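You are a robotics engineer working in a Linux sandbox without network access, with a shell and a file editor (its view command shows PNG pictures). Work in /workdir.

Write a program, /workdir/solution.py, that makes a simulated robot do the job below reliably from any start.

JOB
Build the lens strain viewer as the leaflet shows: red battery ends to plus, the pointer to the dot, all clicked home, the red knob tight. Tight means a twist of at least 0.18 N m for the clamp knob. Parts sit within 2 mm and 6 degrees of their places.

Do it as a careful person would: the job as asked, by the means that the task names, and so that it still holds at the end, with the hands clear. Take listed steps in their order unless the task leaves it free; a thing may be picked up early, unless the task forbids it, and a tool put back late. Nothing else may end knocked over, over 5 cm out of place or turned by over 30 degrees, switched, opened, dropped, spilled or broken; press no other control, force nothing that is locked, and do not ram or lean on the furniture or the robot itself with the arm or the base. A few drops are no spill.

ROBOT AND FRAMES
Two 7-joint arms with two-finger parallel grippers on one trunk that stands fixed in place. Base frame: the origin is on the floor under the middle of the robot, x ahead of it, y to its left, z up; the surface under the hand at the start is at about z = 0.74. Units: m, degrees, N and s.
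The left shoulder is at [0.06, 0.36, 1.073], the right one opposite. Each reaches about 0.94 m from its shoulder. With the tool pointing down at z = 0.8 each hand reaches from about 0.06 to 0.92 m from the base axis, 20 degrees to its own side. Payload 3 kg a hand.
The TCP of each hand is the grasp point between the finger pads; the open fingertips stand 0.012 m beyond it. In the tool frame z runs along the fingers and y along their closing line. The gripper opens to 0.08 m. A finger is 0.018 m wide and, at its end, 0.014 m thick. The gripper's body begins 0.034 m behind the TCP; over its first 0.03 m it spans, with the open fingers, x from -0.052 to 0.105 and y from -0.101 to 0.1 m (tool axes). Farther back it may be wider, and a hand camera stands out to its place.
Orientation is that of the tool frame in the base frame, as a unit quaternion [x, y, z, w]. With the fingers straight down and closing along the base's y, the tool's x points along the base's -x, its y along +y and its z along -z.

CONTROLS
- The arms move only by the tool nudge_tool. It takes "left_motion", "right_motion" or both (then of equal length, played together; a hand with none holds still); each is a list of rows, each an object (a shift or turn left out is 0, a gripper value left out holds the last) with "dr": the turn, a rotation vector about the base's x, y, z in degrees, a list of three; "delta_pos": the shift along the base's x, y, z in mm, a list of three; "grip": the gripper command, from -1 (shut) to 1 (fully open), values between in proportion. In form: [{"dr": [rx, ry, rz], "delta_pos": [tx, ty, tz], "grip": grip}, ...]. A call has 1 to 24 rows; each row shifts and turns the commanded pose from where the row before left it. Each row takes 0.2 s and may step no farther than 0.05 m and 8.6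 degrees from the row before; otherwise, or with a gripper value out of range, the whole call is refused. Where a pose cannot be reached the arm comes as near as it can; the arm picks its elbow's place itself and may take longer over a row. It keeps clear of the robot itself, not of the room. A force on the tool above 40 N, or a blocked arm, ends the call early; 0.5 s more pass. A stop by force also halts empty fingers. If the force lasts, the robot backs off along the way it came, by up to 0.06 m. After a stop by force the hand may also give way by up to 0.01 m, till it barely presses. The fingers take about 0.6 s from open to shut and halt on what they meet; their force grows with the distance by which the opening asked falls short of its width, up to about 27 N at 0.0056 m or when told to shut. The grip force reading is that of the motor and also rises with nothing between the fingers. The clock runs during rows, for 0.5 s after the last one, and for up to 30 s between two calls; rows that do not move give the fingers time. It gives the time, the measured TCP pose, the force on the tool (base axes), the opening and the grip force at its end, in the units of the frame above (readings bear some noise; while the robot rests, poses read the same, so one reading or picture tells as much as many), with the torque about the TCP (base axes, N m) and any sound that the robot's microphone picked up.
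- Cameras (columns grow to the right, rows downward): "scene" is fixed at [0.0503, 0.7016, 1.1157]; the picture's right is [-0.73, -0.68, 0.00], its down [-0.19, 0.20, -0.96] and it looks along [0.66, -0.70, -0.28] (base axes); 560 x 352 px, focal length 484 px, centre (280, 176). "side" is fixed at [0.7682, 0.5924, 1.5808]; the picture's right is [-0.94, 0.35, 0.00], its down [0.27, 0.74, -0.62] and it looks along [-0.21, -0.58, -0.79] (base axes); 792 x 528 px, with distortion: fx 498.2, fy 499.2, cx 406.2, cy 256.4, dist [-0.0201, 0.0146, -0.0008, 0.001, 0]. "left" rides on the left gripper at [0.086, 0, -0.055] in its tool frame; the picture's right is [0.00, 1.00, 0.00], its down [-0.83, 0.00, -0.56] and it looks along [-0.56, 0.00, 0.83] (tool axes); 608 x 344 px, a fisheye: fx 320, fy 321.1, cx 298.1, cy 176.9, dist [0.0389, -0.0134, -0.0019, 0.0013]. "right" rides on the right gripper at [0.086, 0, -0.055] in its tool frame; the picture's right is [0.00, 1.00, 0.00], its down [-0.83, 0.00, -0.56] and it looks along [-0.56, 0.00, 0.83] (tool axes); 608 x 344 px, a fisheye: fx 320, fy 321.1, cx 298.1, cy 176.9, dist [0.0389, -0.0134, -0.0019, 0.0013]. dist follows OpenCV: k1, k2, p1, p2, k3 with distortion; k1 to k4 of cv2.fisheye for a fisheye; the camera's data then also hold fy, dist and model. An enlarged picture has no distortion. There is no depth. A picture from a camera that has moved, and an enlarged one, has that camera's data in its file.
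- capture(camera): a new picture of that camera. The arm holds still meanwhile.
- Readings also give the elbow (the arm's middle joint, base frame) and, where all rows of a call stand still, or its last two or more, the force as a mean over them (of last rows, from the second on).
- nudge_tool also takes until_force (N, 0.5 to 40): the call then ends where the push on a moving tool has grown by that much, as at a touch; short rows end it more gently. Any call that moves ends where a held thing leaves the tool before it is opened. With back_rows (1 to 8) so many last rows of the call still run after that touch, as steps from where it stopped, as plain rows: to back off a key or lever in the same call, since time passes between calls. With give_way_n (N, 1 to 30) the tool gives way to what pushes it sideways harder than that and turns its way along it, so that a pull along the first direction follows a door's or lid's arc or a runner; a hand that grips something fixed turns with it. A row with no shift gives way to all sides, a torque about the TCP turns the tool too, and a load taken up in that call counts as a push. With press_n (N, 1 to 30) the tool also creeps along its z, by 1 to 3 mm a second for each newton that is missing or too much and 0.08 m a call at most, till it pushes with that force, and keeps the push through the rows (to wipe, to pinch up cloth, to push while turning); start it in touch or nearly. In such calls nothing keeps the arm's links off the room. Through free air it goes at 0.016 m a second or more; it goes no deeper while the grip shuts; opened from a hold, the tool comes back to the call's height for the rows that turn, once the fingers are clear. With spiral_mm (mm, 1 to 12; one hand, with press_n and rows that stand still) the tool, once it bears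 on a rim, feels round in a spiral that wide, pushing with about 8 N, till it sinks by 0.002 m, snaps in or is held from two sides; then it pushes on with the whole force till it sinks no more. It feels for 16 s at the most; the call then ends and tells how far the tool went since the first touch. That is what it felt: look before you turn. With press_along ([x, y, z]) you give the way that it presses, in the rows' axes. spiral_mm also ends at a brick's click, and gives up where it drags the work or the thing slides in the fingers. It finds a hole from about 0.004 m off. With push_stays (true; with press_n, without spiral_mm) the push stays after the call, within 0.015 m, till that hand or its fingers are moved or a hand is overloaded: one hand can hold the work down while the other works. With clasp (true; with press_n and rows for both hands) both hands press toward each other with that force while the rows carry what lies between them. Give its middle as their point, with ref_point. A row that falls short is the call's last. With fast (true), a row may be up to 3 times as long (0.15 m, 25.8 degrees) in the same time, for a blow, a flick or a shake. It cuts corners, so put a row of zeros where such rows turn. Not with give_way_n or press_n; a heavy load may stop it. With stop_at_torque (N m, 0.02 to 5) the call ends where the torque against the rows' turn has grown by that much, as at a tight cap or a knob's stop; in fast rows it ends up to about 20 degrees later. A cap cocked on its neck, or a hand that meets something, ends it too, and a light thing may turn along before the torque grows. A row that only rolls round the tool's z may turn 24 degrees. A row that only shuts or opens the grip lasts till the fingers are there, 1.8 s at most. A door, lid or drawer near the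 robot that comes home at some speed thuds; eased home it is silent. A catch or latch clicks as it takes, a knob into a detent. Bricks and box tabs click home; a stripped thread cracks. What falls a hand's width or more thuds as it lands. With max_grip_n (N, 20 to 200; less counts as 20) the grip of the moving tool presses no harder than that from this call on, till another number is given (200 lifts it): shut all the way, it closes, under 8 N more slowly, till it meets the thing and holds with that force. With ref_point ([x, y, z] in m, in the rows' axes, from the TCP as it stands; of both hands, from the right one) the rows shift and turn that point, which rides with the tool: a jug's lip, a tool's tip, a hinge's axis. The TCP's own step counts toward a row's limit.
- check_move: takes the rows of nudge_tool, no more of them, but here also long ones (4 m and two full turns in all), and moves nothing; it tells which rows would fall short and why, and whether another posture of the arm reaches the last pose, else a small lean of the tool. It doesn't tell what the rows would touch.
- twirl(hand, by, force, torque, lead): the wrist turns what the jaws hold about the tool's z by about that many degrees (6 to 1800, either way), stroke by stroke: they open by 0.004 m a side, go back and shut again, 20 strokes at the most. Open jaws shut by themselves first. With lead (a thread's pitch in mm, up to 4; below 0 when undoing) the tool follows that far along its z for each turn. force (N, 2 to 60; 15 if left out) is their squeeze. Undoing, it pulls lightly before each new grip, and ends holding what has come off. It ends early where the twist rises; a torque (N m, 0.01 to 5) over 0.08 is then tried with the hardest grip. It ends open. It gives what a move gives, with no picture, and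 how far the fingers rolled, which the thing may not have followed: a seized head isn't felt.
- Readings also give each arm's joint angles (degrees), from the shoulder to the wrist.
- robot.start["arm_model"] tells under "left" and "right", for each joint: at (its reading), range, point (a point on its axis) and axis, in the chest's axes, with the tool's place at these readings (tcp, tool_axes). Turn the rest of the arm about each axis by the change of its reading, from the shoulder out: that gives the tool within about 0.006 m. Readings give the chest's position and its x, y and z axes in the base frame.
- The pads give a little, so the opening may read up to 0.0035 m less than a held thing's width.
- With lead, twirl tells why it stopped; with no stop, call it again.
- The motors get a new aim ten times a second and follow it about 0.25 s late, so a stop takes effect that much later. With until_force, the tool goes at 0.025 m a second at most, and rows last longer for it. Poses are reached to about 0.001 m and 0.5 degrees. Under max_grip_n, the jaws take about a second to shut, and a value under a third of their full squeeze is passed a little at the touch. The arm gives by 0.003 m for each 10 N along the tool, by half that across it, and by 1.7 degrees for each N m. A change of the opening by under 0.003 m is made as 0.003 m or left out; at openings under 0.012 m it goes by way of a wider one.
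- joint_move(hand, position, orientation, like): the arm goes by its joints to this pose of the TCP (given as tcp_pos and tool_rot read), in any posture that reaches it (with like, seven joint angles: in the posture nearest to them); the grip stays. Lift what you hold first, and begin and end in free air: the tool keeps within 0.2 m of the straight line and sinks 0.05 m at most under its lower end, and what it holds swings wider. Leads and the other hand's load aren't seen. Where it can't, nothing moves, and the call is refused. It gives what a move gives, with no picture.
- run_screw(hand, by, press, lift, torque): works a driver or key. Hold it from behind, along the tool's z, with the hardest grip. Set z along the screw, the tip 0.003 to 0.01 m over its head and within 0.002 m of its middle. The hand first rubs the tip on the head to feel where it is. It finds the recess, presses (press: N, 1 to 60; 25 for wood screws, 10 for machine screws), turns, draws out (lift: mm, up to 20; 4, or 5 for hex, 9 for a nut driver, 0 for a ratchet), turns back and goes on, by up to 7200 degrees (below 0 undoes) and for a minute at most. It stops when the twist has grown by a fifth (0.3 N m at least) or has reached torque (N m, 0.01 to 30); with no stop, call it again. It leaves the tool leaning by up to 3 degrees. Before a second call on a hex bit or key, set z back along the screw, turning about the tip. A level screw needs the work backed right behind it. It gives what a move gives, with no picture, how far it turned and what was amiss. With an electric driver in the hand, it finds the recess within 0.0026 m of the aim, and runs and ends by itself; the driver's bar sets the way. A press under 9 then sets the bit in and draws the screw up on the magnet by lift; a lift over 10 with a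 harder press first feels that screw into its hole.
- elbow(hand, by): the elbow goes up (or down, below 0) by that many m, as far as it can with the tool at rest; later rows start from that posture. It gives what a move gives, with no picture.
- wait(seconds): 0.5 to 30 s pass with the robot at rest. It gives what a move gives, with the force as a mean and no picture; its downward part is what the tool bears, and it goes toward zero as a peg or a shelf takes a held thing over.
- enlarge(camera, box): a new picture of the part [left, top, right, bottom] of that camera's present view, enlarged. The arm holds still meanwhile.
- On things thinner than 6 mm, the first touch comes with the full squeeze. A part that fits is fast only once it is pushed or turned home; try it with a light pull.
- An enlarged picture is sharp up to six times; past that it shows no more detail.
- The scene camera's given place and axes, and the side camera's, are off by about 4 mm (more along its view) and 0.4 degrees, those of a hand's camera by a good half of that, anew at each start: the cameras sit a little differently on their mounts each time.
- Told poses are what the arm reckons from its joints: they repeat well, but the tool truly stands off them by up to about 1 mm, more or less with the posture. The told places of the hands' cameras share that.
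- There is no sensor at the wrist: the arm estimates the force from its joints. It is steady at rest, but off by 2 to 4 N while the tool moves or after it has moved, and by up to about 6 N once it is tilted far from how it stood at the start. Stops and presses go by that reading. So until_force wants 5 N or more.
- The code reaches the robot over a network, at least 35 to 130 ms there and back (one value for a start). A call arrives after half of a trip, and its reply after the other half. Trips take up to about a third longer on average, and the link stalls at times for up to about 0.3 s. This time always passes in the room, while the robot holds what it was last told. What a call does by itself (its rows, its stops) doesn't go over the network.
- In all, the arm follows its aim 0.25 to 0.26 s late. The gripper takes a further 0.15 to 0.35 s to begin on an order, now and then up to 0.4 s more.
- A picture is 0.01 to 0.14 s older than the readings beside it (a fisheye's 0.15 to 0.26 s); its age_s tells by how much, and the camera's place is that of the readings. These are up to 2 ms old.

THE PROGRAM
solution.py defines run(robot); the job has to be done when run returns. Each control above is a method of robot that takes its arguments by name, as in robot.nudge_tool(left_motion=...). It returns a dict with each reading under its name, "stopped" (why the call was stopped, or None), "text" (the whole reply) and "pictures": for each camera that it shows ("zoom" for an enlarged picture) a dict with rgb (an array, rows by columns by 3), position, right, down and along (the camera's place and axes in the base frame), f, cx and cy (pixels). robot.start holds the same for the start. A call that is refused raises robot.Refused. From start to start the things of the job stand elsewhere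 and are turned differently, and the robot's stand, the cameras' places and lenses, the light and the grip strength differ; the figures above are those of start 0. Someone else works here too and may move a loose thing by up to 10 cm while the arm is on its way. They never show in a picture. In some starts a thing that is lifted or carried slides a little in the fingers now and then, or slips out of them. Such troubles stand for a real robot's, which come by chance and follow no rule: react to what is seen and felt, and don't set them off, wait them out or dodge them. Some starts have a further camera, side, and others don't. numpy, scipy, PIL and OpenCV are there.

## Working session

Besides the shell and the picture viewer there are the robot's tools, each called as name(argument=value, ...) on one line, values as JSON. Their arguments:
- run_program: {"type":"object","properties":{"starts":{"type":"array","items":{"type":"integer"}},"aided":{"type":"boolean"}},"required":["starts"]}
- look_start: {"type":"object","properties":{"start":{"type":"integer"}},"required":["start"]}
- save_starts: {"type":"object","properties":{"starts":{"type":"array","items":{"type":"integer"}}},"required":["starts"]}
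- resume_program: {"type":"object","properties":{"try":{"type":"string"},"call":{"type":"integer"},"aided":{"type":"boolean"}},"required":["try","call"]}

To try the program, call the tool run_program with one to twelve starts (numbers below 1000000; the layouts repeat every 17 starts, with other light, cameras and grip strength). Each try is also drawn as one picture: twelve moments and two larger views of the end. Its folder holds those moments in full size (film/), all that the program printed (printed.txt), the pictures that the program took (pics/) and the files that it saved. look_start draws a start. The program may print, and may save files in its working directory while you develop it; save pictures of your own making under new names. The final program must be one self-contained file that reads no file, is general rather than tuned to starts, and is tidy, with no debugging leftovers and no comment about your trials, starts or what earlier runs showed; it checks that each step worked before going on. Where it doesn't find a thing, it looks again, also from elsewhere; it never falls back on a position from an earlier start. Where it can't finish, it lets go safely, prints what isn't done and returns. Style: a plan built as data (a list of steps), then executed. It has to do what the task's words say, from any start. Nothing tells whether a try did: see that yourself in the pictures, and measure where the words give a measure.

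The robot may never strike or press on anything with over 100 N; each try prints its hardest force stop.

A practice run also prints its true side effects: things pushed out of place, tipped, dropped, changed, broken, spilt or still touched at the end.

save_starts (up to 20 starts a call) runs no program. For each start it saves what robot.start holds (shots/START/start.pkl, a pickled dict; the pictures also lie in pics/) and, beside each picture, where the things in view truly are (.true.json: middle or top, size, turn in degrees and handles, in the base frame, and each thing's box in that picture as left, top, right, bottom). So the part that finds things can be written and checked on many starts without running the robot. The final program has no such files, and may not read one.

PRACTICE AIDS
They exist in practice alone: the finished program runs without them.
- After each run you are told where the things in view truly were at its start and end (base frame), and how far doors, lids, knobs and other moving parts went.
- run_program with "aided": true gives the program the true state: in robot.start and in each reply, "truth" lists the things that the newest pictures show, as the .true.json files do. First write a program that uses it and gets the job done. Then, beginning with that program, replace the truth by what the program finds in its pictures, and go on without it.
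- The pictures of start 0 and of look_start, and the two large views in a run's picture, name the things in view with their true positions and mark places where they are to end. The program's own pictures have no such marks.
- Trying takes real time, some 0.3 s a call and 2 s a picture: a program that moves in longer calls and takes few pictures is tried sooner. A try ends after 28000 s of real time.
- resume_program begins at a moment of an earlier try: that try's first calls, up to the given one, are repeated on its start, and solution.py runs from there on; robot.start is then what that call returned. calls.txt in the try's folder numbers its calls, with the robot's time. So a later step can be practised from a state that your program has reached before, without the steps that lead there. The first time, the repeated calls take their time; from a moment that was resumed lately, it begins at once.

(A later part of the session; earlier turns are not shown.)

```bash
cd /workdir && cat src/f_find.py src/g_arm.py
```

```text
# ---------------------------------------------------------------- finding things in pictures

def grid(xs, ys, zs):
    return np.stack(np.meshgrid(xs, ys, zs, indexing="ij"), -1).reshape(-1, 3)


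def outline(half_x, half_y, z, count=6):
    """Points on a level rectangle."""
    points = grid(np.linspace(-half_x, half_x, count), np.linspace(-half_y, half_y, count), [z])
    return points[(np.abs(points[:, :2]) > (half_x - 1, half_y - 1)).any(1)]


def sweep(views, probes, around, spans, turned):
    """Seeks the level pose near `around` at which the probes, (colour, sign, points), agree best with the views."""
    def agreement(places, yaw):
        total = 0
        for colour, sign, points in probes:
            points = places[:, None] + apply(turn(Z, yaw), points)
            hits = sum(view.read((2 * view.colours()[colour] - 1) * view.colours()["seen"], points) for view in views)
            seen = sum(view.read(view.colours()["seen"], points) for view in views)
            total = total + sign * (hits / (seen + 0.2)).mean(1)
        return total / len(probes)

    place, yaw = around[:3, 3], heading(around[:3, 0])
    for spans, turned, step, turn_step in ((spans, turned, 10, 6), ((9, 9), 6, 2, 1.5)):
        places = place + grid(*(np.arange(-span, span + 1, step) for span in spans), [0])
        yaws = yaw + np.arange(-turned, turned + 0.1, turn_step)
        scores = np.array([agreement(places, each) for each in yaws])
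        k, j = np.unravel_index(scores.argmax(), scores.shape)
        place, yaw = places[j], yaws[k]
    return shift(*place) @ turn(Z, yaw), scores.max()


def likeness(view, kind, bodies, site=None):
    """A map that is 1 on the part's colours, -1 on the ground, and 0 where known bodies leave the matter open."""
    maps = view.colours()
    own = np.max([maps[colour] for colour in kind.colours], 0)
    ground = np.max([maps[colour] for colour in {"table", "wood", "white"} - kind.colours], 0)
    blind = view.cover(bodies, kind.colours | {"print"})
    if site is not None:
        around = site + np.r_[outline(kind.shape.reach / 2, kind.shape.reach / 2, 0, 3), np.zeros((1, 3))]
        standing = [body for body in bodies if body[0] not in (LEFT_BOARD, RIGHT_BOARD)]
        blind |= view.cover([body for body in standing if not in_sight(around, view.eye, [body], -2).all()])
    seen = maps["seen"] * (1 - cv2.dilate(blind, np.ones((5, 5), np.uint8)))
    return (own - ground) * seen, seen


def sites(views, kind, bodies, area, count=4):
    """The places within a polygon of the table where most of the part's colour lies."""
    low, step = area.min(0) - 20, 3
    xs, ys = (np.arange(a, b, step) for a, b in zip(low, area.max(0) + 20))
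    ground = grid(xs, ys, [TABLE_HEIGHT + 20]).reshape(len(xs), len(ys), 3)
    own, seen = 0, 0
    for view in views:
        like, open_to_view = likeness(view, kind, bodies)
        own, seen = own + view.read(np.maximum(like, 0), ground), seen + view.read(open_to_view, ground)
    inside = cv2.fillConvexPoly(np.zeros(own.shape, np.uint8), ((area - low) / step)[:, ::-1].astype(np.int32), 1)
    own = (own / (seen + 0.5)) ** 2 * cv2.dilate(inside, np.ones((7, 7), np.uint8))
    spread = kind.shape.reach / 2 / step
    density = cv2.GaussianBlur(own, (0, 0), spread) - 0.7 * cv2.GaussianBlur(own, (0, 0), 2 * spread)
    peaks = (density == cv2.dilate(density, np.ones((7, 7), np.uint8))) & (density > 0.01)
    return ground[peaks][np.argsort(-density[peaks])[:count]]


class Window:
    """A view's likeness map round a site, redrawn on a plane that faces the camera, to try outlines on."""

    def __init__(self, view, kind, bodies, site, leeway):
        self.kind, self.eye, self.plane = kind, view.eye, frame(site, site - view.eye)
        self.pitch = kind.shape.reach / 22
        self.half, self.slack = 30, int(np.ceil(1.5 * leeway / self.pitch))
        ticks = np.arange(-self.half - self.slack, self.half + self.slack + 1) * self.pitch
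        points = apply(self.plane, grid(ticks, ticks, [0])).reshape(len(ticks), len(ticks), 3).swapaxes(0, 1)
        like, seen = likeness(view, kind, bodies, site)
        blur = max(0.4 * self.pitch * view.scale(site), 0.5)
        self.like = view.read(cv2.GaussianBlur(like, (0, 0), blur), points)
        self.weight = view.read(seen, points)[self.slack:-self.slack, self.slack:-self.slack].mean()

    def draw(self, canvas, points, value):
        p, eye = apply(inverse(self.plane), points), apply(inverse(self.plane), self.eye)
        pixels = p[:, :2] * eye[2] / (eye[2] - p[:, 2:]) / self.pitch + self.half
        cv2.fillConvexPoly(canvas, cv2.convexHull((pixels * 8).astype(np.int32)), value, cv2.LINE_8, 3)

    def scores(self, T, shifts):
        """How well the part's outline at the pose fits, for each shift of that pose."""
        body = np.zeros((2 * self.half + 1,) * 2, np.float32)
        for colour, piece in self.kind.shape.pieces:
            if colour:
                self.draw(body, apply(T, piece), 1)
        body = cv2.blur(body, (2, 2), anchor=(0, 0)) * cv2.blur(body, (2, 2))
        template = 2 * body - cv2.dilate(body, np.ones((7, 7), np.uint8))
        for x, z, radius in self.kind.hollows:
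            middle = apply(T, (x, 0, z))
            if ((self.eye - middle) @ T[:3, 2] > 0) == (z > 0):
                self.draw(template, apply(T, mark(disc(radius), x, 0, z)), 0)
        match = cv2.matchTemplate(self.like, template, cv2.TM_CCORR) / np.abs(template).sum()
        at = (shifts @ self.plane[:3, :2] / self.pitch + self.slack).astype(np.float32)
        return cv2.remap(match, at[None, :, 0], at[None, :, 1], cv2.INTER_LINEAR)[0]


def outlines_at(site, views, kind, bodies, leeway=14):
    """The poses near a site at which the part's outline fits the views, best first, with their scores."""
    windows = [Window(view, kind, bodies, site, leeway) for view in views if view.holds(view.project(site))]
    windows = sorted((w for w in windows if w.weight > 0.3), key=lambda w: -w.weight)[:4]
    if not windows:
        return []
    weight = max(sum(w.weight for w in windows), 1.2)

    def best(axes, shifts):
        T = shift(*site) @ axes @ shift(*-kind.shape.middle)
        lowest = min(apply(T, piece)[:, 2].min() for _, piece in kind.shape.pieces) + shifts[:, 2]
        scores = sum(w.scores(T, shifts) for w in windows) / weight - 0.03 * np.maximum(TABLE_HEIGHT - 1 - lowest, 0)
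        return scores.max(), axes, shifts[scores.argmax()]

    ticks = np.arange(-leeway, leeway + 1, 2.0)
    everywhere = grid(ticks, ticks, ticks)
    found = sorted((best(axes, everywhere) for axes in kind.poses), key=lambda f: -f[0])
    chosen = []
    for score, axes, by in found:
        alike = [angle(axes[:3, 2], other[:3, 2]) if kind.round else apart(axes, other)[1] for _, other, _ in chosen]
        if min(alike, default=180) > 30 and score > found[0][0] - 0.12 and len(chosen) < 4:
            chosen.append((score, axes, by))
    near, refined = grid(*[np.arange(-3, 3.1, 0.75)] * 3), []
    for _, axes, by in chosen:
        turns = grid((-6, 0, 6), (-6, 0, 6), [0] if kind.round else (-3, 0, 3))
        score, axes, by = max((best(axes @ twist(np.r_[0, 0, 0, v]), by + near) for v in turns), key=lambda f: f[0])
        refined.append((shift(*site + by) @ axes @ shift(*-kind.shape.middle), score))
    return sorted(refined, key=lambda f: -f[1])


def stripe(views, T, z, bodies):
    """The heading and the contrast of the brightest radial stripe on a face of the dimmer knob; None if not in sight."""
    headings = np.arange(0, 360, 2.0)
    spokes = np.stack([apply(turn(Z, a), grid(np.arange(3, 9.5), [0], [z])) for a in headings])
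    middle, out = apply(T, (0, 0, z)), T[:3, 2] * (1 if z else -1)
    views = [view for view in views if angle(view.eye - middle, out) < 75 and view.holds(view.project(middle), 20)
             and in_sight(middle[None] + out, view.eye, bodies + view.hand)[0]]
    if not views:
        return None
    light = np.mean([view.sample(view.project(apply(T, spokes))).mean(2) for view in views], 0)
    light = np.quantile(light - np.median(light, 0), 0.3, axis=1)
    weights = np.maximum(light - 0.5 * light.max(), 0) * (np.abs(wrap(headings - headings[light.argmax()])) < 30)
    return np.degrees(np.angle(weights @ np.exp(1j * np.radians(headings)))), light.max()


def paintwork(views, kind, T, bodies):
    """From -1 to 1, how well the colours on the part agree with the end of it that the pose has on top."""
    if kind.shape is DIMMER:
        faces = [(sign, stripe(views, T, z, bodies)) for sign, z in ((1, 16), (-1, 0))]
        return np.clip(sum(sign * (2 * ramp(face[1], 0.08, 0.2) - 1) for sign, face in faces if face), -1, 1)
    votes = [0.0]
    for solid in kind.shape.solids[:2] if len(kind.colours) > 1 else ():
        other, = kind.colours - {solid.colour}
        points = apply(T, solid.surface(2))
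        for view in views:
            shown = points[in_sight(points, view.eye, [(kind.shape, T), *bodies, *view.hand], -0.1)]
            if len(shown) > 8:
                votes.append(view.read(view.colours()[solid.colour] - 3 * view.colours()[other], shown[None]).mean())
    return np.clip(np.mean(votes), -1, 1)


def settle(views, kind, starts, bodies, widths=(4, 2.5, 1.5, 0.8, 0.5)):
    """Fits the part from each start and keeps the best fit; a round part is then tried end over end, too."""
    def fitted(T):
        return fit(kind.shape, T, views, widths, (6, 6, 6, 12, 12, 12), others=bodies)

    matches = sorted(map(fitted, starts), key=lambda m: -m.surplus)[:2]
    if kind.round:
        over = shift(*kind.shape.middle) @ turn(Y, 180) @ shift(*-kind.shape.middle)
        matches += [fitted(match.T @ over) for match in matches]
    most = max(abs(match.surplus) for match in matches) + 1e-6
    return max(matches, key=lambda m: m.surplus / most + 0.4 * paintwork(views, kind, m.T, bodies))


def seek(views, kind, bodies, places):
    """The best fit of the part at any of the places, or None."""
    middle, rated = kind.shape.middle, []
    for site in places:
        outlines = outlines_at(site, views, kind, bodies)
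        if not outlines or outlines[0][1] < 0.25:
            continue
        there = shift(*apply(outlines[0][0], middle))
        tilts = [turn(Z, yaw) @ turn(Y, tilt) for tilt in (24, 50, 90) for yaw in range(0, 360, 60)]
        usual = [there @ turn(Y, kind.rests[0]) @ shift(*-middle)] * kind.round
        match = settle(views, kind, [T for T, _ in outlines] + usual, bodies)
        if kind.round and match.share < 0.75 and outlines[0][1] > 0.5:
            match = settle(views, kind, [match.T] + [there @ tilt @ shift(*-middle) for tilt in tilts], bodies)
        rated.append((outlines[0][1] + match.share, match))
        if rated[-1][0] > 1.45:
            break
    score, match = max(rated, key=lambda r: r[0], default=(0, None))
    return match if score > 0.95 and match.share > 0.45 else None


HOUSING_PROBES = [("white", 1, outline(61, 80, 0)), ("white", -1, outline(86, 107, -38))]
BOARD_PROBES = [("wood", 1, outline(116, 116, 0, 8)), ("wood", -1, outline(137, 137, -12, 8))]
LEAFLET_PROBES = [("grey", 1, apply(turn(Y, 27), grid([0], np.linspace(-200, 200, 11), (8, 40)))),
                  ("table", 1, grid([-12], np.linspace(-200, 200, 11), [0])),
                  ("grey", 1, apply(turn(Y, 27), grid([0], (-203, 203), (8, 25, 45)))),
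                  ("table", 1, grid((-5, 5), (-222, 222), [0]))]


def find_housing(views):
    T, score = sweep(views, HOUSING_PROBES, shift(600, 0, TABLE_HEIGHT + 38), (220, 220), 90)
    matches = [fit(HOUSING, T @ turn(Z, a), views, (8, 5, 3, 1.5), (9, 9, 4, 1, 1, 5)) for a in (0, 180)]
    best = max(matches, key=lambda match: match.share)
    level = shift(*best.T[:2, 3], TABLE_HEIGHT + 38) @ turn(Z, heading(best.T[:3, 0]))
    return level if score > 0.3 and best.share > 0.6 else None


def find_board(views, shape, around):
    T, score = sweep(views, BOARD_PROBES, around, (130, 130), 42)
    return fit(shape, T, views, (3, 1.5, 0.8), (9, 9, 0.1, 0.01, 0.01, 5)).T if score > 0.4 else None


def find_leaflet(views, around):
    T, score = sweep(views, LEAFLET_PROBES, around, (120, 220), 36)
    return T if score > 0.3 else None


def table_outline(views):
    """The convex outline of as much of the green table as the views show."""
    corners = []
    for view in views:
        green = cv2.erode(np.uint8(view.colours()["table"] * view.colours()["seen"] > 0.7), np.ones((9, 9), np.uint8))
        patches, _ = cv2.findContours(green, cv2.RETR_EXTERNAL, cv2.CHAIN_APPROX_SIMPLE)
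        corners += [view.on_level(p[:, 0], TABLE_HEIGHT)[:, :2] for p in patches if cv2.contourArea(p) > 8000]
    return cv2.convexHull(np.concatenate(corners).astype(np.float32))[:, 0]

# ---------------------------------------------------------------- an arm

class Trouble(Exception):
    """A move or a step did not go as planned."""


class Chain:
    """The joints of one arm. Its postures keep the elbow near its highest."""
    READINESS = np.array([1, 1, 0.05, 1, 0.5, 1, 1])

    def __init__(self, model, chest):
        self.at = np.array(model["at"])
        self.low, self.high = np.array(model["range"]).T
        self.low[3] = 22
        self.points = apply(chest, np.array(model["point"]) * 1000)
        self.axes = unit(model["axis"]) @ chest[:3, :3].T
        x, _, z = model["tool_axes"]
        self.tool = chest @ frame(np.array(model["tcp"]) * 1000, z, np.array(x))

    def forward(self, joints):
        """The tool's pose, and a point on the axis and the axis of each joint."""
        turns = Rotation.from_rotvec(self.axes * np.radians(joints - self.at)[:, None]).as_matrix()
        T, points, axes = np.eye(4), np.empty((7, 3)), np.empty((7, 3))
        for k, (p, R) in enumerate(zip(self.points, turns)):
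            points[k], axes[k] = T[:3, :3] @ p + T[:3, 3], T[:3, :3] @ self.axes[k]
            T = T @ pose(p - R @ p, R)
        return T @ self.tool, points, axes

    def solve(self, goal, slack=6):
        """The joint angles for a tool pose, or None where a joint would have less than that slack."""
        joints = np.array([0, 20, 0, 105, 0, 60, 0.0])
        joints[0] = heading(goal[:3, 3] - self.points[0]) * np.sign(self.axes[0, 2])
        joints[6] = wrap(heading(goal[:3, 1]) - heading(self.forward(joints)[0][:3, 1])) * np.sign(self.axes[6, 2])
        for _ in range(40):
            T, points, axes = self.forward(joints)
            miss = np.r_[(goal[:3, 3] - T[:3, 3]) / 300, cv2.Rodrigues(goal[:3, :3] @ T[:3, :3].T)[0].ravel()]
            if np.abs(miss).max() < 0.003:
                middle = (self.low + self.high) / 2
                joints = wrap(joints - middle) + middle
                return joints if self.slack(joints) > slack else None
            J = np.c_[np.cross(axes, T[:3, 3] - points) / 300, axes].T
            step = np.degrees(self.READINESS * (np.linalg.solve(J * self.READINESS @ J.T + 1e-3 * np.eye(6), miss) @ J))
            joints += step * min(1, 20 / np.abs(step).max())
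        return None

    def slack(self, joints):
        return np.minimum(joints - self.low, self.high - joints).min()

    def links(self, joints):
        """Centres and radii of balls that cover the forearm and the wrist."""
        tool, points, axes = self.forward(joints)
        forearm = np.linspace(points[3], points[4], 6)
        wrist = [points[5] + 55 * axes[5], points[5] - 55 * axes[5], apply(tool, (0, 0, -210))]
        return np.r_[forearm, wrist], np.r_[np.full(6, 68), 58, 58, 58]


class Arm:
    """One arm with its gripper and camera. `aim` follows the pose that the arm was last told to hold."""

    def __init__(self, link, side):
        self.link, self.side = link, side
        self.out = 1 if side == "left" else -1
        start = link.robot.start
        chest = pose(np.array(start["chest position"]) * 1000, np.array(start["chest axes"]).T)
        self.chain = Chain(start["arm_model"][side], chest)
        self.lens = start["pictures"][side]
        self.mount, self.cast = np.eye(4), None
        self.aim = self.tool
        self.load = None

    def reading(self, name):
        return np.array(self.link.reading[f"{self.side}_{name}"], float)

    @property
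    def tool(self):
        return pose(self.reading("tcp_pos") * 1000, Rotation.from_quat(self.reading("tool_rot")).as_matrix())

    @property
    def gap(self):
        return float(self.reading("finger_gap")) * 1000

    def nudge(self, rows, **options):
        """Plays rows; gives the reason of an early end, or None."""
        for first in range(0, len(rows), 24):
            self.link.call("nudge_tool", **{f"{self.side}_motion": rows[first:first + 24]}, **options)
            if self.link.reading["stopped"]:
                self.aim = self.tool
                return self.link.reading["stopped"]
        return None

    def rows_through(self, poses, step):
        rows, here = [], self.aim
        for goal in poses:
            move = np.r_[goal[:3, 3] - here[:3, 3], untwist(goal @ inverse(here))[3:]]
            count = int(np.ceil(max(np.linalg.norm(move[:3]) / step, np.linalg.norm(move[3:]) / 8, 1e-6)))
            rows += [{"delta_pos": list(move[:3] / count), "dr": list(move[3:] / count)}] * count
            here = goal
        return rows

    def follow(self, poses, step=40, **options):
        """Moves through the poses; gives the reason of an early end, or None."""
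        rows = self.rows_through(poses, step)
        self.aim = poses[-1]
        return self.nudge(rows, **options)

    def move(self, poses, step=40):
        """Moves through free air and makes sure of the arrival."""
        for _ in range(3):
            stop = self.follow(poses, step)
            if stop:
                raise Trouble(f"the {self.side} arm was stopped: {stop}")
            distance, turned = apart(self.tool, poses[-1])
            if distance < 2.5 and turned < 1.5:
                return
            self.aim, poses = self.tool, poses[-1:]
            if distance > 25 or turned > 8:
                break
        raise Trouble(f"the {self.side} arm fell short of its pose")

    def slide(self, by, step=10, **options):
        return self.follow([shift(*by) @ self.aim], step, **options)

    def trim(self, goal, within=0.3, free=None, tries=5):
        """Works off what the arm misses of a pose close by, but for a miss along `free`."""
        for attempt in range(tries):
            miss = goal[:3, 3] - self.tool[:3, 3]
            spin = untwist(goal @ inverse(self.tool))[3:]
            across = miss if free is None else miss - free * (miss @ free)
            if np.linalg.norm(across) < within and np.linalg.norm(miss) < 1.2 and np.linalg.norm(spin) < 0.5:
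                return
            gain = 1.0 if attempt == 0 and np.linalg.norm(miss) > 1.5 else 0.7
            axes = twist(np.r_[0, 0, 0, gain * spin])[:3, :3] @ self.aim[:3, :3]
            self.follow([pose(self.aim[:3, 3] + gain * miss, axes)], 5)

    def rest(self, rows=2):
        self.nudge([{"delta_pos": [0, 0, 0]}] * rows)

    def open_to(self, gap):
        self.nudge([{"grip": float(np.clip(gap / 40 - 1, -1, 1))}])

    def look(self, point, radius):
        """An enlarged picture of what lies within the radius of a point."""
        lens = self.lens
        p = apply(inverse(self.tool @ LENS @ self.mount), point)
        off = np.arctan2(np.hypot(p[0], p[1]), p[2])
        bent = off * (1 + sum(k * off ** (2 * i + 2) for i, k in enumerate(lens["dist"])))
        middle = np.array([lens["cx"], lens["cy"]]) + lens["f"] * bent * unit(p[:2])
        size = np.array(lens["rgb"].shape[1::-1], float)
        middle = np.clip(middle, 12, size - 12)
        half = np.minimum(max(45, lens["f"] * np.arctan(radius / np.linalg.norm(p))), np.minimum(middle, size - middle))
        box = [float(v) for v in np.r_[middle - half, middle + half].round(2)]
        picture = self.link.robot.enlarge(camera=self.side, box=box)["pictures"]["zoom"]
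        view = View(picture)
        view.tool = pose(self.tool[:3, 3], (view.T @ inverse(LENS))[:3, :3])
        view.T = view.tool @ LENS @ self.mount
        if self.cast is None:
            self.cast = table_tint(view.rgb)
        view.hand, view.cast = fingers(view.tool, self.gap), self.cast
        return view


class Link:
    """The robot and its newest readings."""

    def __init__(self, robot):
        self.robot, self.reading = robot, robot.start

    def call(self, name, **arguments):
        self.reading = getattr(self.robot, name)(**arguments)
        return self.reading
```

```bash
cd /workdir && cat src/h_room.py src/i_grip.py
```

```text
# ---------------------------------------------------------------- the room and the ways through it

class Room:
    """What is known to stand on the table, as (shape, pose) by name, and the table's outline."""

    def __init__(self):
        self.things, self.area = {}, None

    def bodies(self, *but):
        return [body for name, body in self.things.items() if name not in but]

    def place(self, name):
        return self.things[name][1]

    def space(self, points, *but, limit=22):
        """How far each point is from anything. Whatever lies to the sides of the table counts as a wall."""
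        space = np.minimum(clearance(points, self.bodies(*but), limit), points[:, 2] - TABLE_HEIGHT)
        if self.area is None:
            return space
        return np.minimum(space, np.minimum(points[:, 1] - self.area[:, 1].min(), self.area[:, 1].max() - points[:, 1]))

    def hand_space(self, tool, gap, *but):
        """The least space round the fingers, or round the palm, which is to keep 3 mm farther off."""
        space = self.space(apply(tool, finger_points(gap)), *but).min()
        return space if space < 0 else min(space, self.space(apply(tool, PALM.points), *but).min() - 3)

    def arm_space(self, arm, joints):
        centres, radii = arm.chain.links(joints)
        return (self.space(centres, limit=90) - radii).min()

    def posture(self, arm, tool):
        """The joint angles with which the arm reaches the pose and keeps clear, or None."""
        joints = arm.chain.solve(tool)
        return joints if joints is not None and self.arm_space(arm, joints) > 5 else None

    def route(self, arm, goal):
        """The poses on the lowest clear way to the goal: up, across and down."""
        def space(tool):
            carried = self.space(apply(tool @ arm.load[1], arm.load[0].points)).min() if arm.load else np.inf
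            return min(self.hand_space(tool, arm.gap), carried)

        for rise in (0, 15, 30, 50, 75, 105, 140, 180, 230, 290):
            height = min(arm.aim[2, 3], goal[2, 3]) + rise
            first, last = (shift(z=max(0, height - T[2, 3])) @ T for T in (arm.aim, goal))
            ends = arm.chain.solve(first, slack=-3), arm.chain.solve(last, slack=2)
            if ends[0] is None or ends[1] is None:
                continue
            count = int(max(np.abs(ends[1] - ends[0]).max() / 8, apart(first, last)[0] / 20)) + 2
            postures = np.linspace(*ends, count)
            across = [arm.chain.forward(joints)[0] for joints in postures]
            for tool, z in zip(across, np.linspace(first[2, 3], last[2, 3], count)):
                tool[2, 3] = z
            down = [blend(last, goal, share) for share in (0.25, 0.5, 0.75)]
            if all(space(tool) > 12 and self.arm_space(arm, joints) > 0 for tool, joints in zip(across, postures)) \
                    and all(space(tool) > min(3, space(goal) - 0.5) for tool in down):
                return [first, *across[1:-1], last, goal]
        raise Trouble(f"the {arm.side} arm has no clear way")

    def vantages(self, arm, point, distance, count, *but, pitches=(0, -14, 16)):
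        """Tool poses, with little travel between them, from which the camera sees a point from different sides."""
        around = point + grid((-8, 8), (-8, 8), [4])
        options = []
        for pitch in pitches:
            for yaw in range(0, 360, 20):
                tool = looking_at(point, distance, yaw, pitch)
                eye = apply(tool, LENS[:3, 3])
                joints = self.posture(arm, tool) if self.hand_space(tool, 80) > 13 else None
                if joints is not None and arm.chain.slack(joints) > 10:
                    shown = in_sight(around, eye, self.bodies(*but)).mean()
                    options.append((tool, joints, eye - point, 100 * shown - abs(pitch - pitches[0]) / 3))
        chosen, joints = [], arm.reading("joint angles")
        while options and len(chosen) < count:
            scores = [worth - np.abs(other - joints).max() / 8 + min([55] + [angle(way, c[2]) for c in chosen])
                      for _, other, way, worth in options]
            chosen.append(options.pop(int(np.argmax(scores))))
            joints = chosen[-1][1]
        return [option[0] for option in chosen]


# ---------------------------------------------------------------- choosing a grip

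# The tool in the part's frame, the opening on the part and on the way to it, and where the part is to go.
Hold = namedtuple("Hold", "grip width opening goal price")
LEANS = {lean: turn(Y, 180 + lean) for lean in range(-180, 180, 6)}


def way_in(tool):
    """The direction, as near to straight down as can be, in which the open fingers pass a part."""
    return unit(-Z + tool[:3, 1] * tool[2, 1])


def awkward(arm, tool):
    """A small price for turning the hand away from the middle of its range."""
    return abs(wrap(heading(tool[:3, 1]) - 90 + 45 * arm.out)) / 30


def grips_from_above(arm, kind, T):
    """Gives (price, grasp, lean, grip) for the grips on a part at which the fingers point down."""
    level = turn(Z, heading(T[2, :2]) if kind.round and np.hypot(*T[2, :2]) > 0.06 else 0)
    lines = [(turn(Z, a), False) for a in np.arange(0, 360, kind.spin)] + [(turn(X, a), True) for a in (-90, 90)]
    for (line, endwise), (lean, leaning) in product(lines, LEANS.items()):
        axes = level @ line @ leaning
        tool = T @ axes
        if tool[2, 2] < -0.55 and abs(tool[2, 1]) < 0.45:
            price = 0.2 * angle(tool[:3, 2], -Z) + 40 * abs(tool[2, 1]) + awkward(arm, tool)
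            for grasp, (back, more) in product(kind.grasps, ((0, 0), (1.5, 7), (3, 18))):
                if grasp.endwise == endwise:
                    grip = pose(apply(level, grasp.point) - (grasp.depth + back) * axes[:3, 2], axes[:3, :3])
                    yield price + grasp.price + more, grasp, 90 if endwise else lean, grip


def opening_for(room, arm, name, grip, width, margin):
    """The widest handy opening with which the hand can come to a grip, and a price for the lack of space; or None."""
    shape, T = room.things[name]
    tool = T @ grip
    if room.hand_space(tool, width, name) < margin or shape.distance(apply(grip, PALM.points)).min() < 2:
        return None
    way = [shift(*-back * way_in(tool)) @ tool for back in (0, 3, 14, 26, 40)]
    for play, price in ((9, 0), (6, 5), (4, 12), (2.5, 25)):
        opening = min(80, width + 2 * play)
        if all(room.hand_space(each, opening, name) > margin for each in way) \
                and shape.distance(apply(grip, finger_points(opening))).min() > 1:
            reached = all(room.posture(arm, each) is not None for each in (way[0], way[-1]))
            return (opening, price + 6 * max(0, 3.5 - room.hand_space(way[1], opening, name))) if reached else None
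    return None


def choose_hold(room, arm, name, kind, errand, margin):
    """The cheapest hold with which the arm can do an errand with a part, or None."""
    options = [(price + errand.price(grasp, lean), grasp, lean, grip)
               for price, grasp, lean, grip in grips_from_above(arm, kind, room.place(name))]
    best, fitting = Hold(None, None, None, None, np.inf), {}

    def fits(tool, width):
        key = (tool.round(1) + 0.0).tobytes()
        if key not in fitting:
            fitting[key] = room.hand_space(tool, width + 5, name) > min(margin, errand.margin) \
                and all(room.posture(arm, shift(z=up) @ tool) is not None for up in (0, 60))
        return fitting[key]

    for price, grasp, lean, grip in sorted(options, key=lambda option: option[0]):
        if price >= best.price:
            break
        found = opening_for(room, arm, name, grip, grasp.width, margin)
        for more, goal in sorted(errand.goals(arm, lean, grip), key=lambda g: g[0]) if found else ():
            if price + found[1] + more < best.price and fits(goal @ grip, grasp.width):
                best = Hold(grip, grasp.width, found[0], goal, price + found[1] + more)
    return best if best.price < np.inf else None


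class Building:
    """The errand of taking a part to its seat, with the tool leaning by so much at most."""
    margin = 0.3

    def __init__(self, kind, seat, lean):
        self.kind, self.seat, self.lean = kind, seat, lean

    def price(self, grasp, lean):
        tilt = angle(self.seat[:3, 2], Z)
        lean = min(abs(wrap(lean - tilt)), abs(wrap(lean + tilt)))
        return 0.8 * lean if grasp.price < 20 and lean < self.lean + 1 else np.inf

    def goals(self, arm, lean, grip):
        seat = self.seat if self.kind.period else self.seat @ turn(Z, -heading(grip[:3, 1]))
        poses = [seat @ turn(Z, a) for a in np.arange(0, 360, self.kind.period or 15)]
        return [(awkward(arm, T @ grip), T) for T in poses if abs((T @ grip)[2, 1]) < 0.02 and (T @ grip)[2, 2] < -0.5]


class Moving:
    """The errand of setting a part down on a free spot, so that it can be taken better from there."""
    margin = 1.0

    def __init__(self, kind, spots):
        self.kind, self.spots = kind, spots

    def pitches(self, lean):
        """Gives (price, pitch) for the tool at which the part comes down on, or nearly on, a side that it rests on."""
        return [(70 * rank + 2 * abs(off), pitch) for rank, tilt in enumerate(self.kind.rests) for off in range(-18, 19, 6)
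                for pitch in {wrap(lean + tilt + off), wrap(lean - tilt + off)} if -55 < pitch < 43]

    def price(self, grasp, lean):
        return min(self.pitches(lean), default=[np.inf])[0]

    def goals(self, arm, lean, grip):
        for price, pitch in self.pitches(lean):
            for yaw in range(0, 360, 45):
                T = upright((0, 0, 0), yaw, pitch) @ inverse(grip)
                low = np.r_[apply(T, self.kind.shape.middle)[:2], apply(T, self.kind.shape.points)[:, 2].min()]
                for rank, spot in enumerate(self.spots):
                    yield price - self.price(None, lean) + 3 * rank + awkward(arm, T @ grip), shift(*spot - low) @ T


def free_spots(room, arm, name):
    """Flat spots near a part, with as much space round them as there is."""
    shape, T = room.things[name]
    spots = grid(*(np.arange(a, b, 20.0) for a, b in zip(room.area.min(0), room.area.max(0))), [TABLE_HEIGHT])
    reach = np.linalg.norm(spots[:, :2] - arm.chain.points[0, :2], axis=1)
    spots = spots[(reach > 400) & (reach < 680)]
    space = np.array([cv2.pointPolygonTest(room.area, (float(x), float(y)), True) - 20 for x, y, _ in spots])
    for board, place in (body for body in room.bodies() if body[0] in (LEFT_BOARD, RIGHT_BOARD)):
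        inside = 125 - np.abs(apply(inverse(place), spots)[:, :2]).max(1)
        spots[inside > 0, 2] = place[2, 3]
        space = np.minimum(space, np.abs(inside) + 15)
    for other, place in room.bodies(name):
        points = apply(place, other.points)
        points = points[points[:, 2] > TABLE_HEIGHT + 13, :2]
        space = np.minimum(space, KDTree(points).query(spots[:, :2])[0]) if len(points) else space
    worth = np.minimum(space - shape.reach, 60) - 0.08 * np.linalg.norm(spots - T[:3, 3], axis=1)
    chosen = []
    for k in np.argsort(-worth):
        if space[k] > shape.reach + 10 and len(chosen) < 3 and all(np.linalg.norm(spots[k] - c) > 70 for c in chosen):
            chosen.append(spots[k])
    return chosen
```

```bash
cd /workdir && cat dev/t4.py dev/r.py dev/hooks.py dev/mk.sh dev/off.py dev/pl.py dev/lib.py; tail -15 runs/020_start15/calls.txt | cut -c1-400; tail -30 runs/020_start15/printed.txt | cut -c1-300
```

```text
NM={'battery':'battery','cover':'battery cover','dimmer knob':'dimmer knob','lamp':'lamp module','diffuser cup':'diffuser cup','teal ring':'teal filter ring','column':'square column','filter arm':'filter arm','clamp knob':'clamp knob','yellow ring':'yellow filter ring','eyepiece':'eyepiece'}
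def go(room,a,T): a.move(room.route(a,T)); a.rest(1)
def say(a,tag):
    r=a.link.reading; h=a.side
    snd=[l for l in r['text'].split('\n') if not l.startswith(('left','right','chest','clock','truth','stops so','hardest'))]
    print('   ',tag,'%.1f'%r['clock'],a.tool[:3,3].round(1),r[h+'_force'],r[h+'_moment'],'gap %.1f'%a.gap,' '.join(snd).replace('the force on the tool changed by as much as was asked; the commanded pose now lies on the row\'s line, as far along as the tool got','force')[:300])
def look_round(room,a,p,d,r,n,*but,**k):
    vs=[]
    for T in room.vantages(a,p,d,n,*but,**k): go(room,a,T); vs.append(a.look(p,r))
    return vs
def calib(room,a):
    H=room.place('housing'); TAG[0]='housing'
    vs=look_round(room,a,H[:3,3],210,125,4,'housing')
    seen=[(v.T,inverse(v.T)@fit(HOUSING,H,[v],(8,5,3,1.5,0.8,0.5)).T) for v in vs]
    def res(x):
        G=H@shift(*x[6:9])@turn(Z,x[9])
        return np.concatenate([untwist(inverse(G)@c@twist(x[:6])@rel)/[.3,.3,.3,.1,.1,.07] for c,rel in seen]+[x[:6]/[2,2,2.5,.25,.25,.25],x[8:9]/0.5])
    r=least_squares(res,np.zeros(10)); print('calib',a.side,r.x.round(2),r.cost)
    a.mount=twist(r.x[:6]); room.things['housing']=(HOUSING,H@shift(*r.x[6:9])@turn(Z,r.x[9]))
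def park(room,a): go(room,a,upright((450,a.out*380,1200)))
def survey(link,room,arms):
    for a in arms.values(): park(room,a)
    S={}; V=[]
    for side,a in arms.items():
        TAG[0]='first'; p=np.array([600,0,760.]); go(room,a,looking_at(p,400,-60*a.out,5)); v=a.look(p,270)
        if 'housing' not in room.things: room.things['housing']=(HOUSING,find_housing([v]))
        calib(room,a); v.T=v.T@a.mount; V.append(v); H=room.place('housing'); print('H',untwist(H))
        p=apply(H,(-10,a.out*290,-18)); TAG[0]='survey'; S[side]=[]
        for yaw,pitch in ((0,8),(-90,18),(-180,18)):
            T=looking_at(p,400,yaw*a.out,pitch)
            if a.chain.solve(T) is not None: go(room,a,T); S[side].append(a.look(p,270))
        park(room,a); V+=S[side]
        sh=LEFT_BOARD if side=='left' else RIGHT_BOARD
        room.things[side+' board']=(sh,find_board(S[side],sh,H@shift(-35,280*a.out,-26)))
    room.things['leaflet']=(LEAFLET,find_leaflet(V,H@shift(200,0,-38))); room.area=table_outline(V)
    room.things['column']=(COLUMN,fit(COLUMN,room.place('left board')@shift(70,-80,2.3),S['left'],(2,1,.6),(1,1,1,.5,.5,1),others=room.bodies()).T)
    for name in ('filter arm','cover','battery 1','battery 2','eyepiece','teal ring','yellow ring','diffuser cup','clamp knob','lamp','dimmer knob'):
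        k=KINDS[name.rstrip(' 12')]; vs=S['left' if k.name in('filter arm','cover','battery') else 'right']
        m=seek(vs,k,room.bodies(),sites(vs,k,room.bodies(),room.area))
        if m is None: print(name,'MISSING'); continue
        room.things[name]=(k.shape,m.T); print(name,untwist(m.T).round(1),'%.2f'%m.share)
def save(room,arms,name='state.pkl'):
    pickle.dump(dict(things={n:T for n,(s,T) in room.things.items()},area=room.area,arms={s:(a.mount,a.cast,a.aim) for s,a in arms.items()},start={k:v for k,v in START.items()}),open(name,'wb'))
START={}
def begin(robot,state=None):
    if state:
        st=pickle.load(open(state,'rb')); now=dict(robot.start)
        for k in('arm_model','pictures'): robot.start[k]=st['start'][k]
    START.update(robot.start)
    link=Link(robot); arms={s:Arm(link,s) for s in('left','right')}; room=Room()
    if state:
        SHP={'housing':HOUSING,'left board':LEFT_BOARD,'right board':RIGHT_BOARD,'leaflet':LEAFLET}
        room.things={n:(SHP.get(n) or KINDS[n.rstrip(' 12')].shape,T) for n,T in st['things'].items()}; room.area=st['area']
        for s,a in arms.items(): a.mount,a.cast=st['arms'][s][:2]
    return link,room,arms
def truth_of(link,kind,T):
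    c=apply(T,kind.shape.middle-[0,0,3.9*(kind.shape is LAMP)]); L=[t for t in link.reading.get('truth') or [] if t['name']==NM[kind.name]]
    if not L: return None
    t=min(L,key=lambda t:np.linalg.norm(np.array(t['centre'])*1000-c)); return '%s tilt %.1f/%s yaw %.1f/%s'%((c-np.array(t['centre'])*1000).round(1),angle(T[:3,2],Z),t['tilt'],heading(T[:3,0]),t['yaw'])
def pick(link,room,a,name,seat,lean=12):
    kind=KINDS[name.rstrip(' 12')]; shape,T=room.things[name]; p=apply(T,shape.middle); TAG[0]=name+' near'; print(name)
    vs=look_round(room,a,p,150+1.2*shape.reach,shape.reach+25,2,name,**(dict(pitches=(-28,-20,-10)) if name=='lamp' else {}))
    m=seek(vs,kind,room.bodies(name),[p]) if name!='column' else fit(shape,T,vs,others=room.bodies(name))
    if name=='dimmer knob': m=m._replace(T=m.T@turn(Z,stripe(vs,m.T,16,room.bodies(name))[0]))
    if name=='lamp': m=m._replace(T=pins(vs,m.T,room.bodies(name)))
    room.things[name]=(shape,m.T)
    hold=choose_hold(room,a,name,kind,Building(kind,seat,lean),1.0)
    tool=m.T@hold.grip; way=way_in(tool); a.open_to(hold.opening); go(room,a,shift(*-40*way)@tool)
    TAG[0]=name+' pre'; v=a.look(p,shape.reach+12); m2=fit(shape,m.T,vs+[v],(1.5,.8,.4),(2,2,2,3,3,3),others=room.bodies(name))
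    print('    fit',m.share.round(2),m2.share.round(2),untwist(inverse(m.T)@m2.T),'open',hold.opening,truth_of(link,kind,m2.T))
    tool=m2.T@hold.grip; a.move([shift(*-9*way)@tool],20); a.trim(shift(*-9*way)@tool); stop=a.slide(9*way,3,until_force=8); say(a,'down')
    a.open_to(0); a.rest(2); say(a,'shut'); del room.things[name]
    a.load=(shape,inverse(hold.grip)); a.slide(25*Z,8); say(a,'lift')
    return kind,hold
def hover(link,room,a,kind,hold,entry,support='housing'):
    shape=kind.shape; goal=hold.goal
    go(room,a,shift(z=entry+14)@goal@hold.grip); TAG[0]=kind.name+' hover'
    v=a.look(apply(v_tool(a)@a.load[1],shape.middle),shape.reach+8)
    m=fit(shape,a.load[1],[v],(2.5,1.5,.8,.4),(2,.4,2,.7,5,1),riding=[v.tool],others=room.bodies()); print('    inhand',untwist(m.T@hold.grip),m.share.round(2)); a.load=(shape,m.T)
    w=a.look(goal[:3,3],90); sh,H=room.things[support]
    h=fit(sh,H,[w],(2.5,1.5,.8,.4),(2,2,1,.02,.02,1),others=room.bodies(support)+[(shape,w.tool@m.T)]); print('    support',untwist(inverse(H)@h.T),h.share.round(2))
    return h.T@inverse(H)@goal
def v_tool(a): return a.tool
def lower(link,room,a,kind,goal,entry,force=7):
    tool=goal@inverse(a.load[1]); above=shift(z=entry+2.5)@tool
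    a.move([above],5); a.trim(above,free=Z); say(a,'above')
    a.slide(-(entry+4)*Z,2,until_force=force); say(a,'touch %.1f'%(a.tool[2,3]-tool[2,3]))
    return tool
def push(a,tool,n,**k):
    a.nudge([{'delta_pos':[0,0,0]}]*10,press_n=n,**k); say(a,'press %d: %.1f'%(n,a.tool[2,3]-tool[2,3]))
def release(link,room,a,name,kind,hold,goal):
    a.open_to(hold.width+5); a.rest(1); say(a,'open'); a.load=None; a.aim=a.tool; a.slide(30*Z,5); room.things[name]=(kind.shape,goal)
    TAG[0]=name+' built'; v=a.look(apply(goal,kind.shape.middle),kind.shape.reach+15); print('    built',truth_of(link,kind,goal))
def build(link,room,a,name,seat,entry,support='housing',lean=36,forces=(15,28)):
    kind,hold=pick(link,room,a,name,room.place(support)@seat,lean)
    goal=hover(link,room,a,kind,hold,entry,support); tool=lower(link,room,a,kind,goal,entry)
    for n in forces: push(a,tool,n)
    release(link,room,a,name,kind,hold,goal); save(room,ARMS,'state_%s.pkl'%name.replace(' ','_'))
ARMS={}
def pins(views,T,bodies):
    ms=[fit(PINS,T@turn(Z,a),views,(1.2,.6,.4),(.3,.3,.3,.5,.5,10),axes=T,others=[(LAMP,T),*bodies]) for a in range(0,180,15)]
    print('    pins',[(round(heading(m.T[:3,0])),round(m.surplus)) for m in ms])
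    return T@turn(Z,heading((inverse(T)@max(ms,key=lambda m:m.surplus).T)[:3,0]))
def tip_press(link,room,a,top,gap,forces=(15,30),yaws=(0,45,90,-45,135,-90,180)):
    for yaw in yaws:
        tool=upright(top+12*Z,-45*a.out+yaw)
        if room.hand_space(shift(z=4)@tool,gap)>1 and room.posture(a,tool) is not None: break
    a.open_to(gap); go(room,a,shift(z=14)@tool); a.move([shift(z=5)@tool]); a.trim(shift(z=5)@tool,free=Z)
    a.slide(-9*Z,2,until_force=7); say(a,'tip touch %.1f'%(a.tool[2,3]-tool[2,3]))
    for n in forces: push(a,tool,n)
    a.aim=a.tool; a.slide(30*Z,6)
def measure(link,room,a,name):
    shape,T=room.things[name]; p=apply(T,shape.middle); TAG[0]=name+' check'; a.open_to(80)
    vs=look_round(room,a,p,200,110,2,name); sh,H=room.things['housing']
    R=[fit(HOUSING,H,[v],(2,1,.5),(2,2,2,.3,.3,1),others=room.bodies('housing')).T for v in vs]
    m=fit(shape,inverse(H)@T,vs,(2.5,1.5,.8,.4),(3,3,3,3,3,3),riding=R,others=room.bodies(name)); print('    measured',name,untwist(m.T),m.share.round(2),truth_of(link,KINDS[name.rstrip(' 12')],H@m.T))
def run(robot):
    link,room,arms=begin(robot,'/workdir/runs/019_start15/state_lamp.pkl'); ARMS.update(arms); L,R=arms['left'],arms['right']; H=room.place('housing')
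    build(link,room,R,'diffuser cup',shift(31),22,forces=())
    build(link,room,R,'teal ring',shift(31,0,19),9,forces=()); park(room,R)
    build(link,room,L,'column',shift(31,68,-15.7),15.7); measure(link,room,L,'column')
    build(link,room,L,'filter arm',shift(0,0,96.2)@turn(Z,-90-heading(room.place('column')[:3,0])),39,support='column'); measure(link,room,L,'filter arm'); park(room,L)
    kind,hold=pick(link,room,R,'clamp knob',room.place('column')@shift(z=120),0)
    goal=hover(link,room,R,kind,hold,15,'filter arm'); tool=lower(link,room,R,kind,goal,15); save(room,arms,'state_stud.pkl')
    TAG[0]='stud'; R.look(goal[:3,3],40)

# ---- dev hooks (not in the final program)
import pickle, os
np.set_printoptions(precision=2,suppress=True,linewidth=200)
LOG=[]; TAG=['']
_look=Arm.look
def _logged_look(self,point,radius):
    v=_look(self,point,radius)
    e=dict(tag=TAG[0],side=self.side,T=v.T,tool=v.tool,gap=self.gap,f=v.f,centre=v.centre,mount=self.mount,point=np.array(point),radius=radius,
           clock=self.link.reading['clock'],truth=self.link.reading.get('truth'),joints=self.reading('joint angles'),
           other={s:(self.link.reading[s+'_tcp_pos'],self.link.reading[s+'_tool_rot'],self.link.reading[s+'_finger_gap']) for s in('left','right')})
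    with open('log.pkl','ab') as f: pickle.dump(e,f)
    v.index=len(LOG); LOG.append(1)
    return v
Arm.look=_logged_look
def show(a,tag=''):
    r=a.link.reading; h=a.side
    print(tag,r['clock'],r['stopped'] and r['stopped'][:70],a.tool[:3,3],r[h+'_force'],r[h+'_moment'],'gap',a.gap,r[h+'_finger_force'],{k:v for k,v in r.items() if not k.startswith(('left','right','chest','text','pictures','truth','clock','stopped','stops so','hardest'))} or '')
#!/bin/bash
cd /workdir; cat src/[a-y]_*.py dev/hooks.py "$@" > solution.py
from lib import *
exec(open('/workdir/dev/t4.py').read())
class Fake:
    def __init__(s,start): s.start=start
def offline(state):
    st=pickle.load(open(state,'rb')); return begin(Fake(dict(st['start'])),state)
from off import *
import time
def seats(H): return [(n,H@S) for n,S in(('battery 1',frame((-37,-28.5,-12.5),-Y)),('battery 2',frame((-37,28.5,-12.5),-Y)),('cover',shift(-37,0,-3.3)@turn(Z,90)),('dimmer knob',shift(33,-66,0.5)@turn(Z,180)),('lamp',shift(31,0,7.7)),('diffuser cup',shift(31)),('teal ring',shift(31,0,19)),('column',shift(31,68,-15.7)),('filter arm',shift(31,68,80.5)@turn(Z,-90)),('clamp knob',shift(31,68,104.5)),('yellow ring',shift(31,0,82.5)),('eyepiece',shift(31,0,94.5)))]
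def desc(room,name,h):
    t1=room.place(name)@h.grip; t2=h.goal@h.grip
    return 'p%.0f o%d t%.0f>%.0f'%(h.price,h.opening-h.width,angle(t1[:3,2],-Z),angle(t2[:3,2],-Z))
def plan_all(room,arms,verbose=True):
    out=[]
    for name,seat in seats(room.place('housing')):
        if name not in room.things: out.append(name+' ?'); continue
        k=KINDS[name.rstrip(' 12')]; t=time.time(); o=[]
        for n in range(4):
            order=sorted(arms.values(),key=lambda a:-a.out*(room.place(name)[1,3]-seat[1,3])); h=None
            for margin in (1,-1):
              for a in order:
                h=choose_hold(room,a,name,k,Building(k,seat,24),margin); direct=True
                if h is None: h=choose_hold(room,a,name,k,Moving(k,free_spots(room,a,name)),margin); direct=False
                if h: break
              if h: break
            if h is None: o.append('**NONE'); break
            o.append(('' if a is order[0] else '**other ')+('**tight ' if margin<0 else '')+('' if direct else 'move ')+desc(room,name,h))
            if direct: break
            tilt=angle(h.goal[:3,2],Z); want=min((0,90,180),key=lambda x:abs(x-tilt)); G=h.goal; c=apply(G,k.shape.middle); low=apply(G,k.shape.points)[:,2].min()
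            if abs(tilt-want)>.5: G=shift(*c)@turn(np.cross(Z,G[:3,2]),want-tilt)@shift(*-c)@G
            room.things[name]=(k.shape,shift(z=low-apply(G,k.shape.points)[:,2].min())@G)
        if verbose or len(o)>1 or '**' in o[0] or h.price>45: out.append('%s: %s (%.0fs)'%(name[:4]+name[-1],', '.join(o),time.time()-t))
        room.things[name]=(k.shape,seat)
    return ' | '.join(out)
if __name__=='__main__':
    for f in sys.argv[1:]:
        link,room,arms=offline(glob.glob('/workdir/runs/%s*/state.pkl'%f)[0]); print(f,plan_all(room,arms),flush=True)
import glob,pickle,sys
sys.path.insert(0,'/workdir/dev')
from mont import mont
from tools import ortho
for _f in sorted(glob.glob('/workdir/src/[a-y]_*.py')):
    exec(compile(open(_f).read(),_f,'exec'))
np.set_printoptions(precision=2,suppress=True,linewidth=200)
def overlay(view,items,zoom=1,others=(),gain=1.3):
    im=(255*(view.rgb[:,:,::-1]/255.)**(1/gain)).astype(np.uint8)
    im=cv2.resize(im,None,fx=zoom,fy=zoom,interpolation=cv2.INTER_CUBIC)
    for shape,T in items:
        p,w=visible_edges(view,shape,T,others)
        for u in (view.project(apply(T,p))+0.5)*zoom-0.5: cv2.circle(im,tuple(np.round(u*16).astype(int)),12,(255,0,255),-1,cv2.LINE_AA,4)
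    return im
def rect(view,T,ur,vr,res,grid=10,gain=1.3):
    pic=dict(rgb=view.rgb,position=view.eye/1000,right=view.T[:3,0],down=view.T[:3,1],along=view.T[:3,2],f=view.f,cx=view.centre[0]+.5,cy=view.centre[1]+.5)
    return ortho(pic,T[:3,3]/1000,T[:3,0],T[:3,1],np.array(ur)/1000,np.array(vr)/1000,res/1000,grid/1000,gain)
def load(run):
    run=glob.glob('/workdir/runs/%s*'%run)[0] if not run.startswith('/') else run
    E=[]
    with open(run+'/log.pkl','rb') as f:
        while True:
            try: E.append(pickle.load(f))
            except EOFError: break
    pics=sorted(glob.glob(run+'/pics/*_zoom.png'),key=lambda p:int(p.split('/')[-1].split('_')[0]))[-len(E):]
    V=[]
    for i,(e,p) in enumerate(zip(E,pics)):
        v=View.__new__(View); v.__dict__.update(e); v.rgb=np.ascontiguousarray(cv2.imread(p)[:,:,::-1]); v.blurred={}; v.maps=None; v.hand=fingers(v.tool,v.gap); v.file=p; v.index=i
        V.append(v)
    for v in V:
        if getattr(v,'cast',None) is None: v.cast=table_tint([u for u in V if u.side==v.side][0].rgb)
    return V

import json
def truths(s):
    """all things of layout s (start positions), name -> list of dicts"""
    out={}
    def add(t):
        L=out.setdefault(t['name'],[])
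        if all(np.linalg.norm(np.subtract(t['centre'],u['centre']))>0.005 for u in L): L.append(t)
    for f in glob.glob(f'/workdir/shots/{s%17}/pics/*.true.json'):
        j=json.load(open(f))
        for t in (j if isinstance(j,list) else j['things']): add(t)
    return out
def tpose(t,shape):
    """pose from a truth entry, for upright things"""
    c=np.array(t['centre'])*1000; n=t['name']
    if shape is BATTERY: return frame(c,turn(Z,t['yaw'])[:3,0],Z)
    if shape is HOUSING: return shift(c[0],c[1],778)
    if 'board' in n: return shift(c[0],c[1],752)@turn(Z,t['yaw']+90)
    if 'leaflet' in n: return shift(c[0],c[1],740)@turn(Z,t['yaw']+90)@shift(-96.5)
    return shift(*c)@turn(Z,t['yaw'])@shift(*-shape.middle)@shift(z=3.9*(shape is LAMP))
SH={'battery':BATTERY,'battery cover':COVER,'dimmer knob':DIMMER,'lamp module':LAMP,'diffuser cup':CUP,'teal filter ring':TEAL,'square column':COLUMN,'filter arm':ARM,'clamp knob':CLAMP,'yellow filter ring':YELLOW,'eyepiece':EYEPIECE,
'viewer housing':HOUSING,'left strain viewer parts board':LEFT_BOARD,'right strain viewer parts board':RIGHT_BOARD,'strain viewer leaflet':LEAFLET}
def edgepic(v,shape,T,others=(),size=500,width=.5):
    im=(255*(v.rgb[:,:,::-1]/255.)**(1/1.4)).astype(np.uint8); p,w=visible_edges(v,shape,T,others); px,ac,wt=match_edges(v,T,p,w,max(width,.8)); u=v.project(apply(T,p))
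    miss=((u-px)*ac).sum(1)/v.scale(apply(T,p))
    for a,m,k in zip(u,miss,wt): cv2.circle(im,tuple(np.round(a*16).astype(int)),24,(255,0,0) if k<.3 else (0,255,0) if abs(m)<.25 else (0,0,255),-1,cv2.LINE_AA,4)
    return cv2.resize(im,(size,size),interpolation=cv2.INTER_AREA)
def sheet(ims,cols,name='a'):
    ims=ims+[ims[0]*0]*(-len(ims)%cols); cv2.imwrite('/workdir/pics/%s.png'%name,np.vstack([np.hstack(ims[i:i+cols]) for i in range(0,len(ims),cols)]))
328 519.4 s nudge_tool
329 525.0 s nudge_tool
330 525.8 s nudge_tool
331 525.8 s enlarge
332 526.0 s enlarge
333 527.2 s nudge_tool
334 527.9 s nudge_tool
335 528.7 s nudge_tool
336 530.6 s nudge_tool
337 532.1 s nudge_tool
338 532.8 s nudge_tool
339 534.5 s nudge_tool
340 534.6 s enlarge
341 540.0 s nudge_tool
342 541.7 s nudge_tool
    open 481.6 [660.7  55.5 798.9] [-1.0, 0.9, -0.9] [-0.07, -0.03, 0.01] gap 51.1 
    built [ 0.4 -0.7 -0.1] tilt 0.0/0 yaw -0.2/104.0
teal ring
    fit 0.98 0.97 [-0.09 -0.1  -0.1  -0.12  0.1   0.  ] open 73 [ 0.5 -0.1  0.4] tilt 22.3/22 yaw -16.3/-93.0
    down 515.5 [ 465.3 -317.   763.6] [-0.8, 0.7, -1.2] [-0.12, -0.03, 0.2] gap 73.1 
    shut 518.1 [ 465.  -317.3  763.7] [-0.3, 1.8, -2.3] [-0.28, 0.03, 0.25] gap 54.2 
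    lift 519.4 [ 465.3 -317.8  789. ] [0.5, 1.6, -3.3] [-0.09, 0.1, 0.11] gap 54.2 
    inhand [-0.36 -0.13  0.33 -0.09  0.39 -0.02] 0.99
    support [ 0.27  0.25 -0.03  0.    0.   -0.24] 0.87
    above 528.7 [660.6  55.8 822.9] [-1.3, 1.8, -1.1] [-0.41, -0.22, 0.13] gap 54.2 
    touch 0.1 530.6 [660.8  56.  811.6] [-2.7, 0.8, 1.8] [-0.16, -0.35, 0.09] gap 54.2 
    open 532.8 [661.1  55.7 809.7] [-1.6, 2.3, -1.1] [-0.2, -0.21, -0.04] gap 60.2 
    built [ 0.3 -0.7 -0.6] tilt 0.0/0 yaw 29.8/-49.0
Traceback (most recent call last):
  File "solution.py", line 1374, in run
    build(link,room,R,'teal ring',shift(31,0,19),9,forces=()); park(room,R)
                                                               ~~~~^^^^^^^^
  File "solution.py", line 1274, in park
    def park(room,a): go(room,a,upright((450,a.out*380,1200)))
                      ~~^^^^^^^^^^^^^^^^^^^^^^^^^^^^^^^^^^^^^^
  File "solution.py", line 1256, in go
    def go(room,a,T): a.move(room.route(a,T)); a.rest(1)
                      ~~~~~~^^^^^^^^^^^^^^^^^
  File "solution.py", line 961, in move
    raise Trouble(f"the {self.side} arm was stopped: {stop}")
<run_path>.Trouble: the right arm was stopped: stopped in row 6 (right hand): the arm was blocked; the commanded pose is now the measured one
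```

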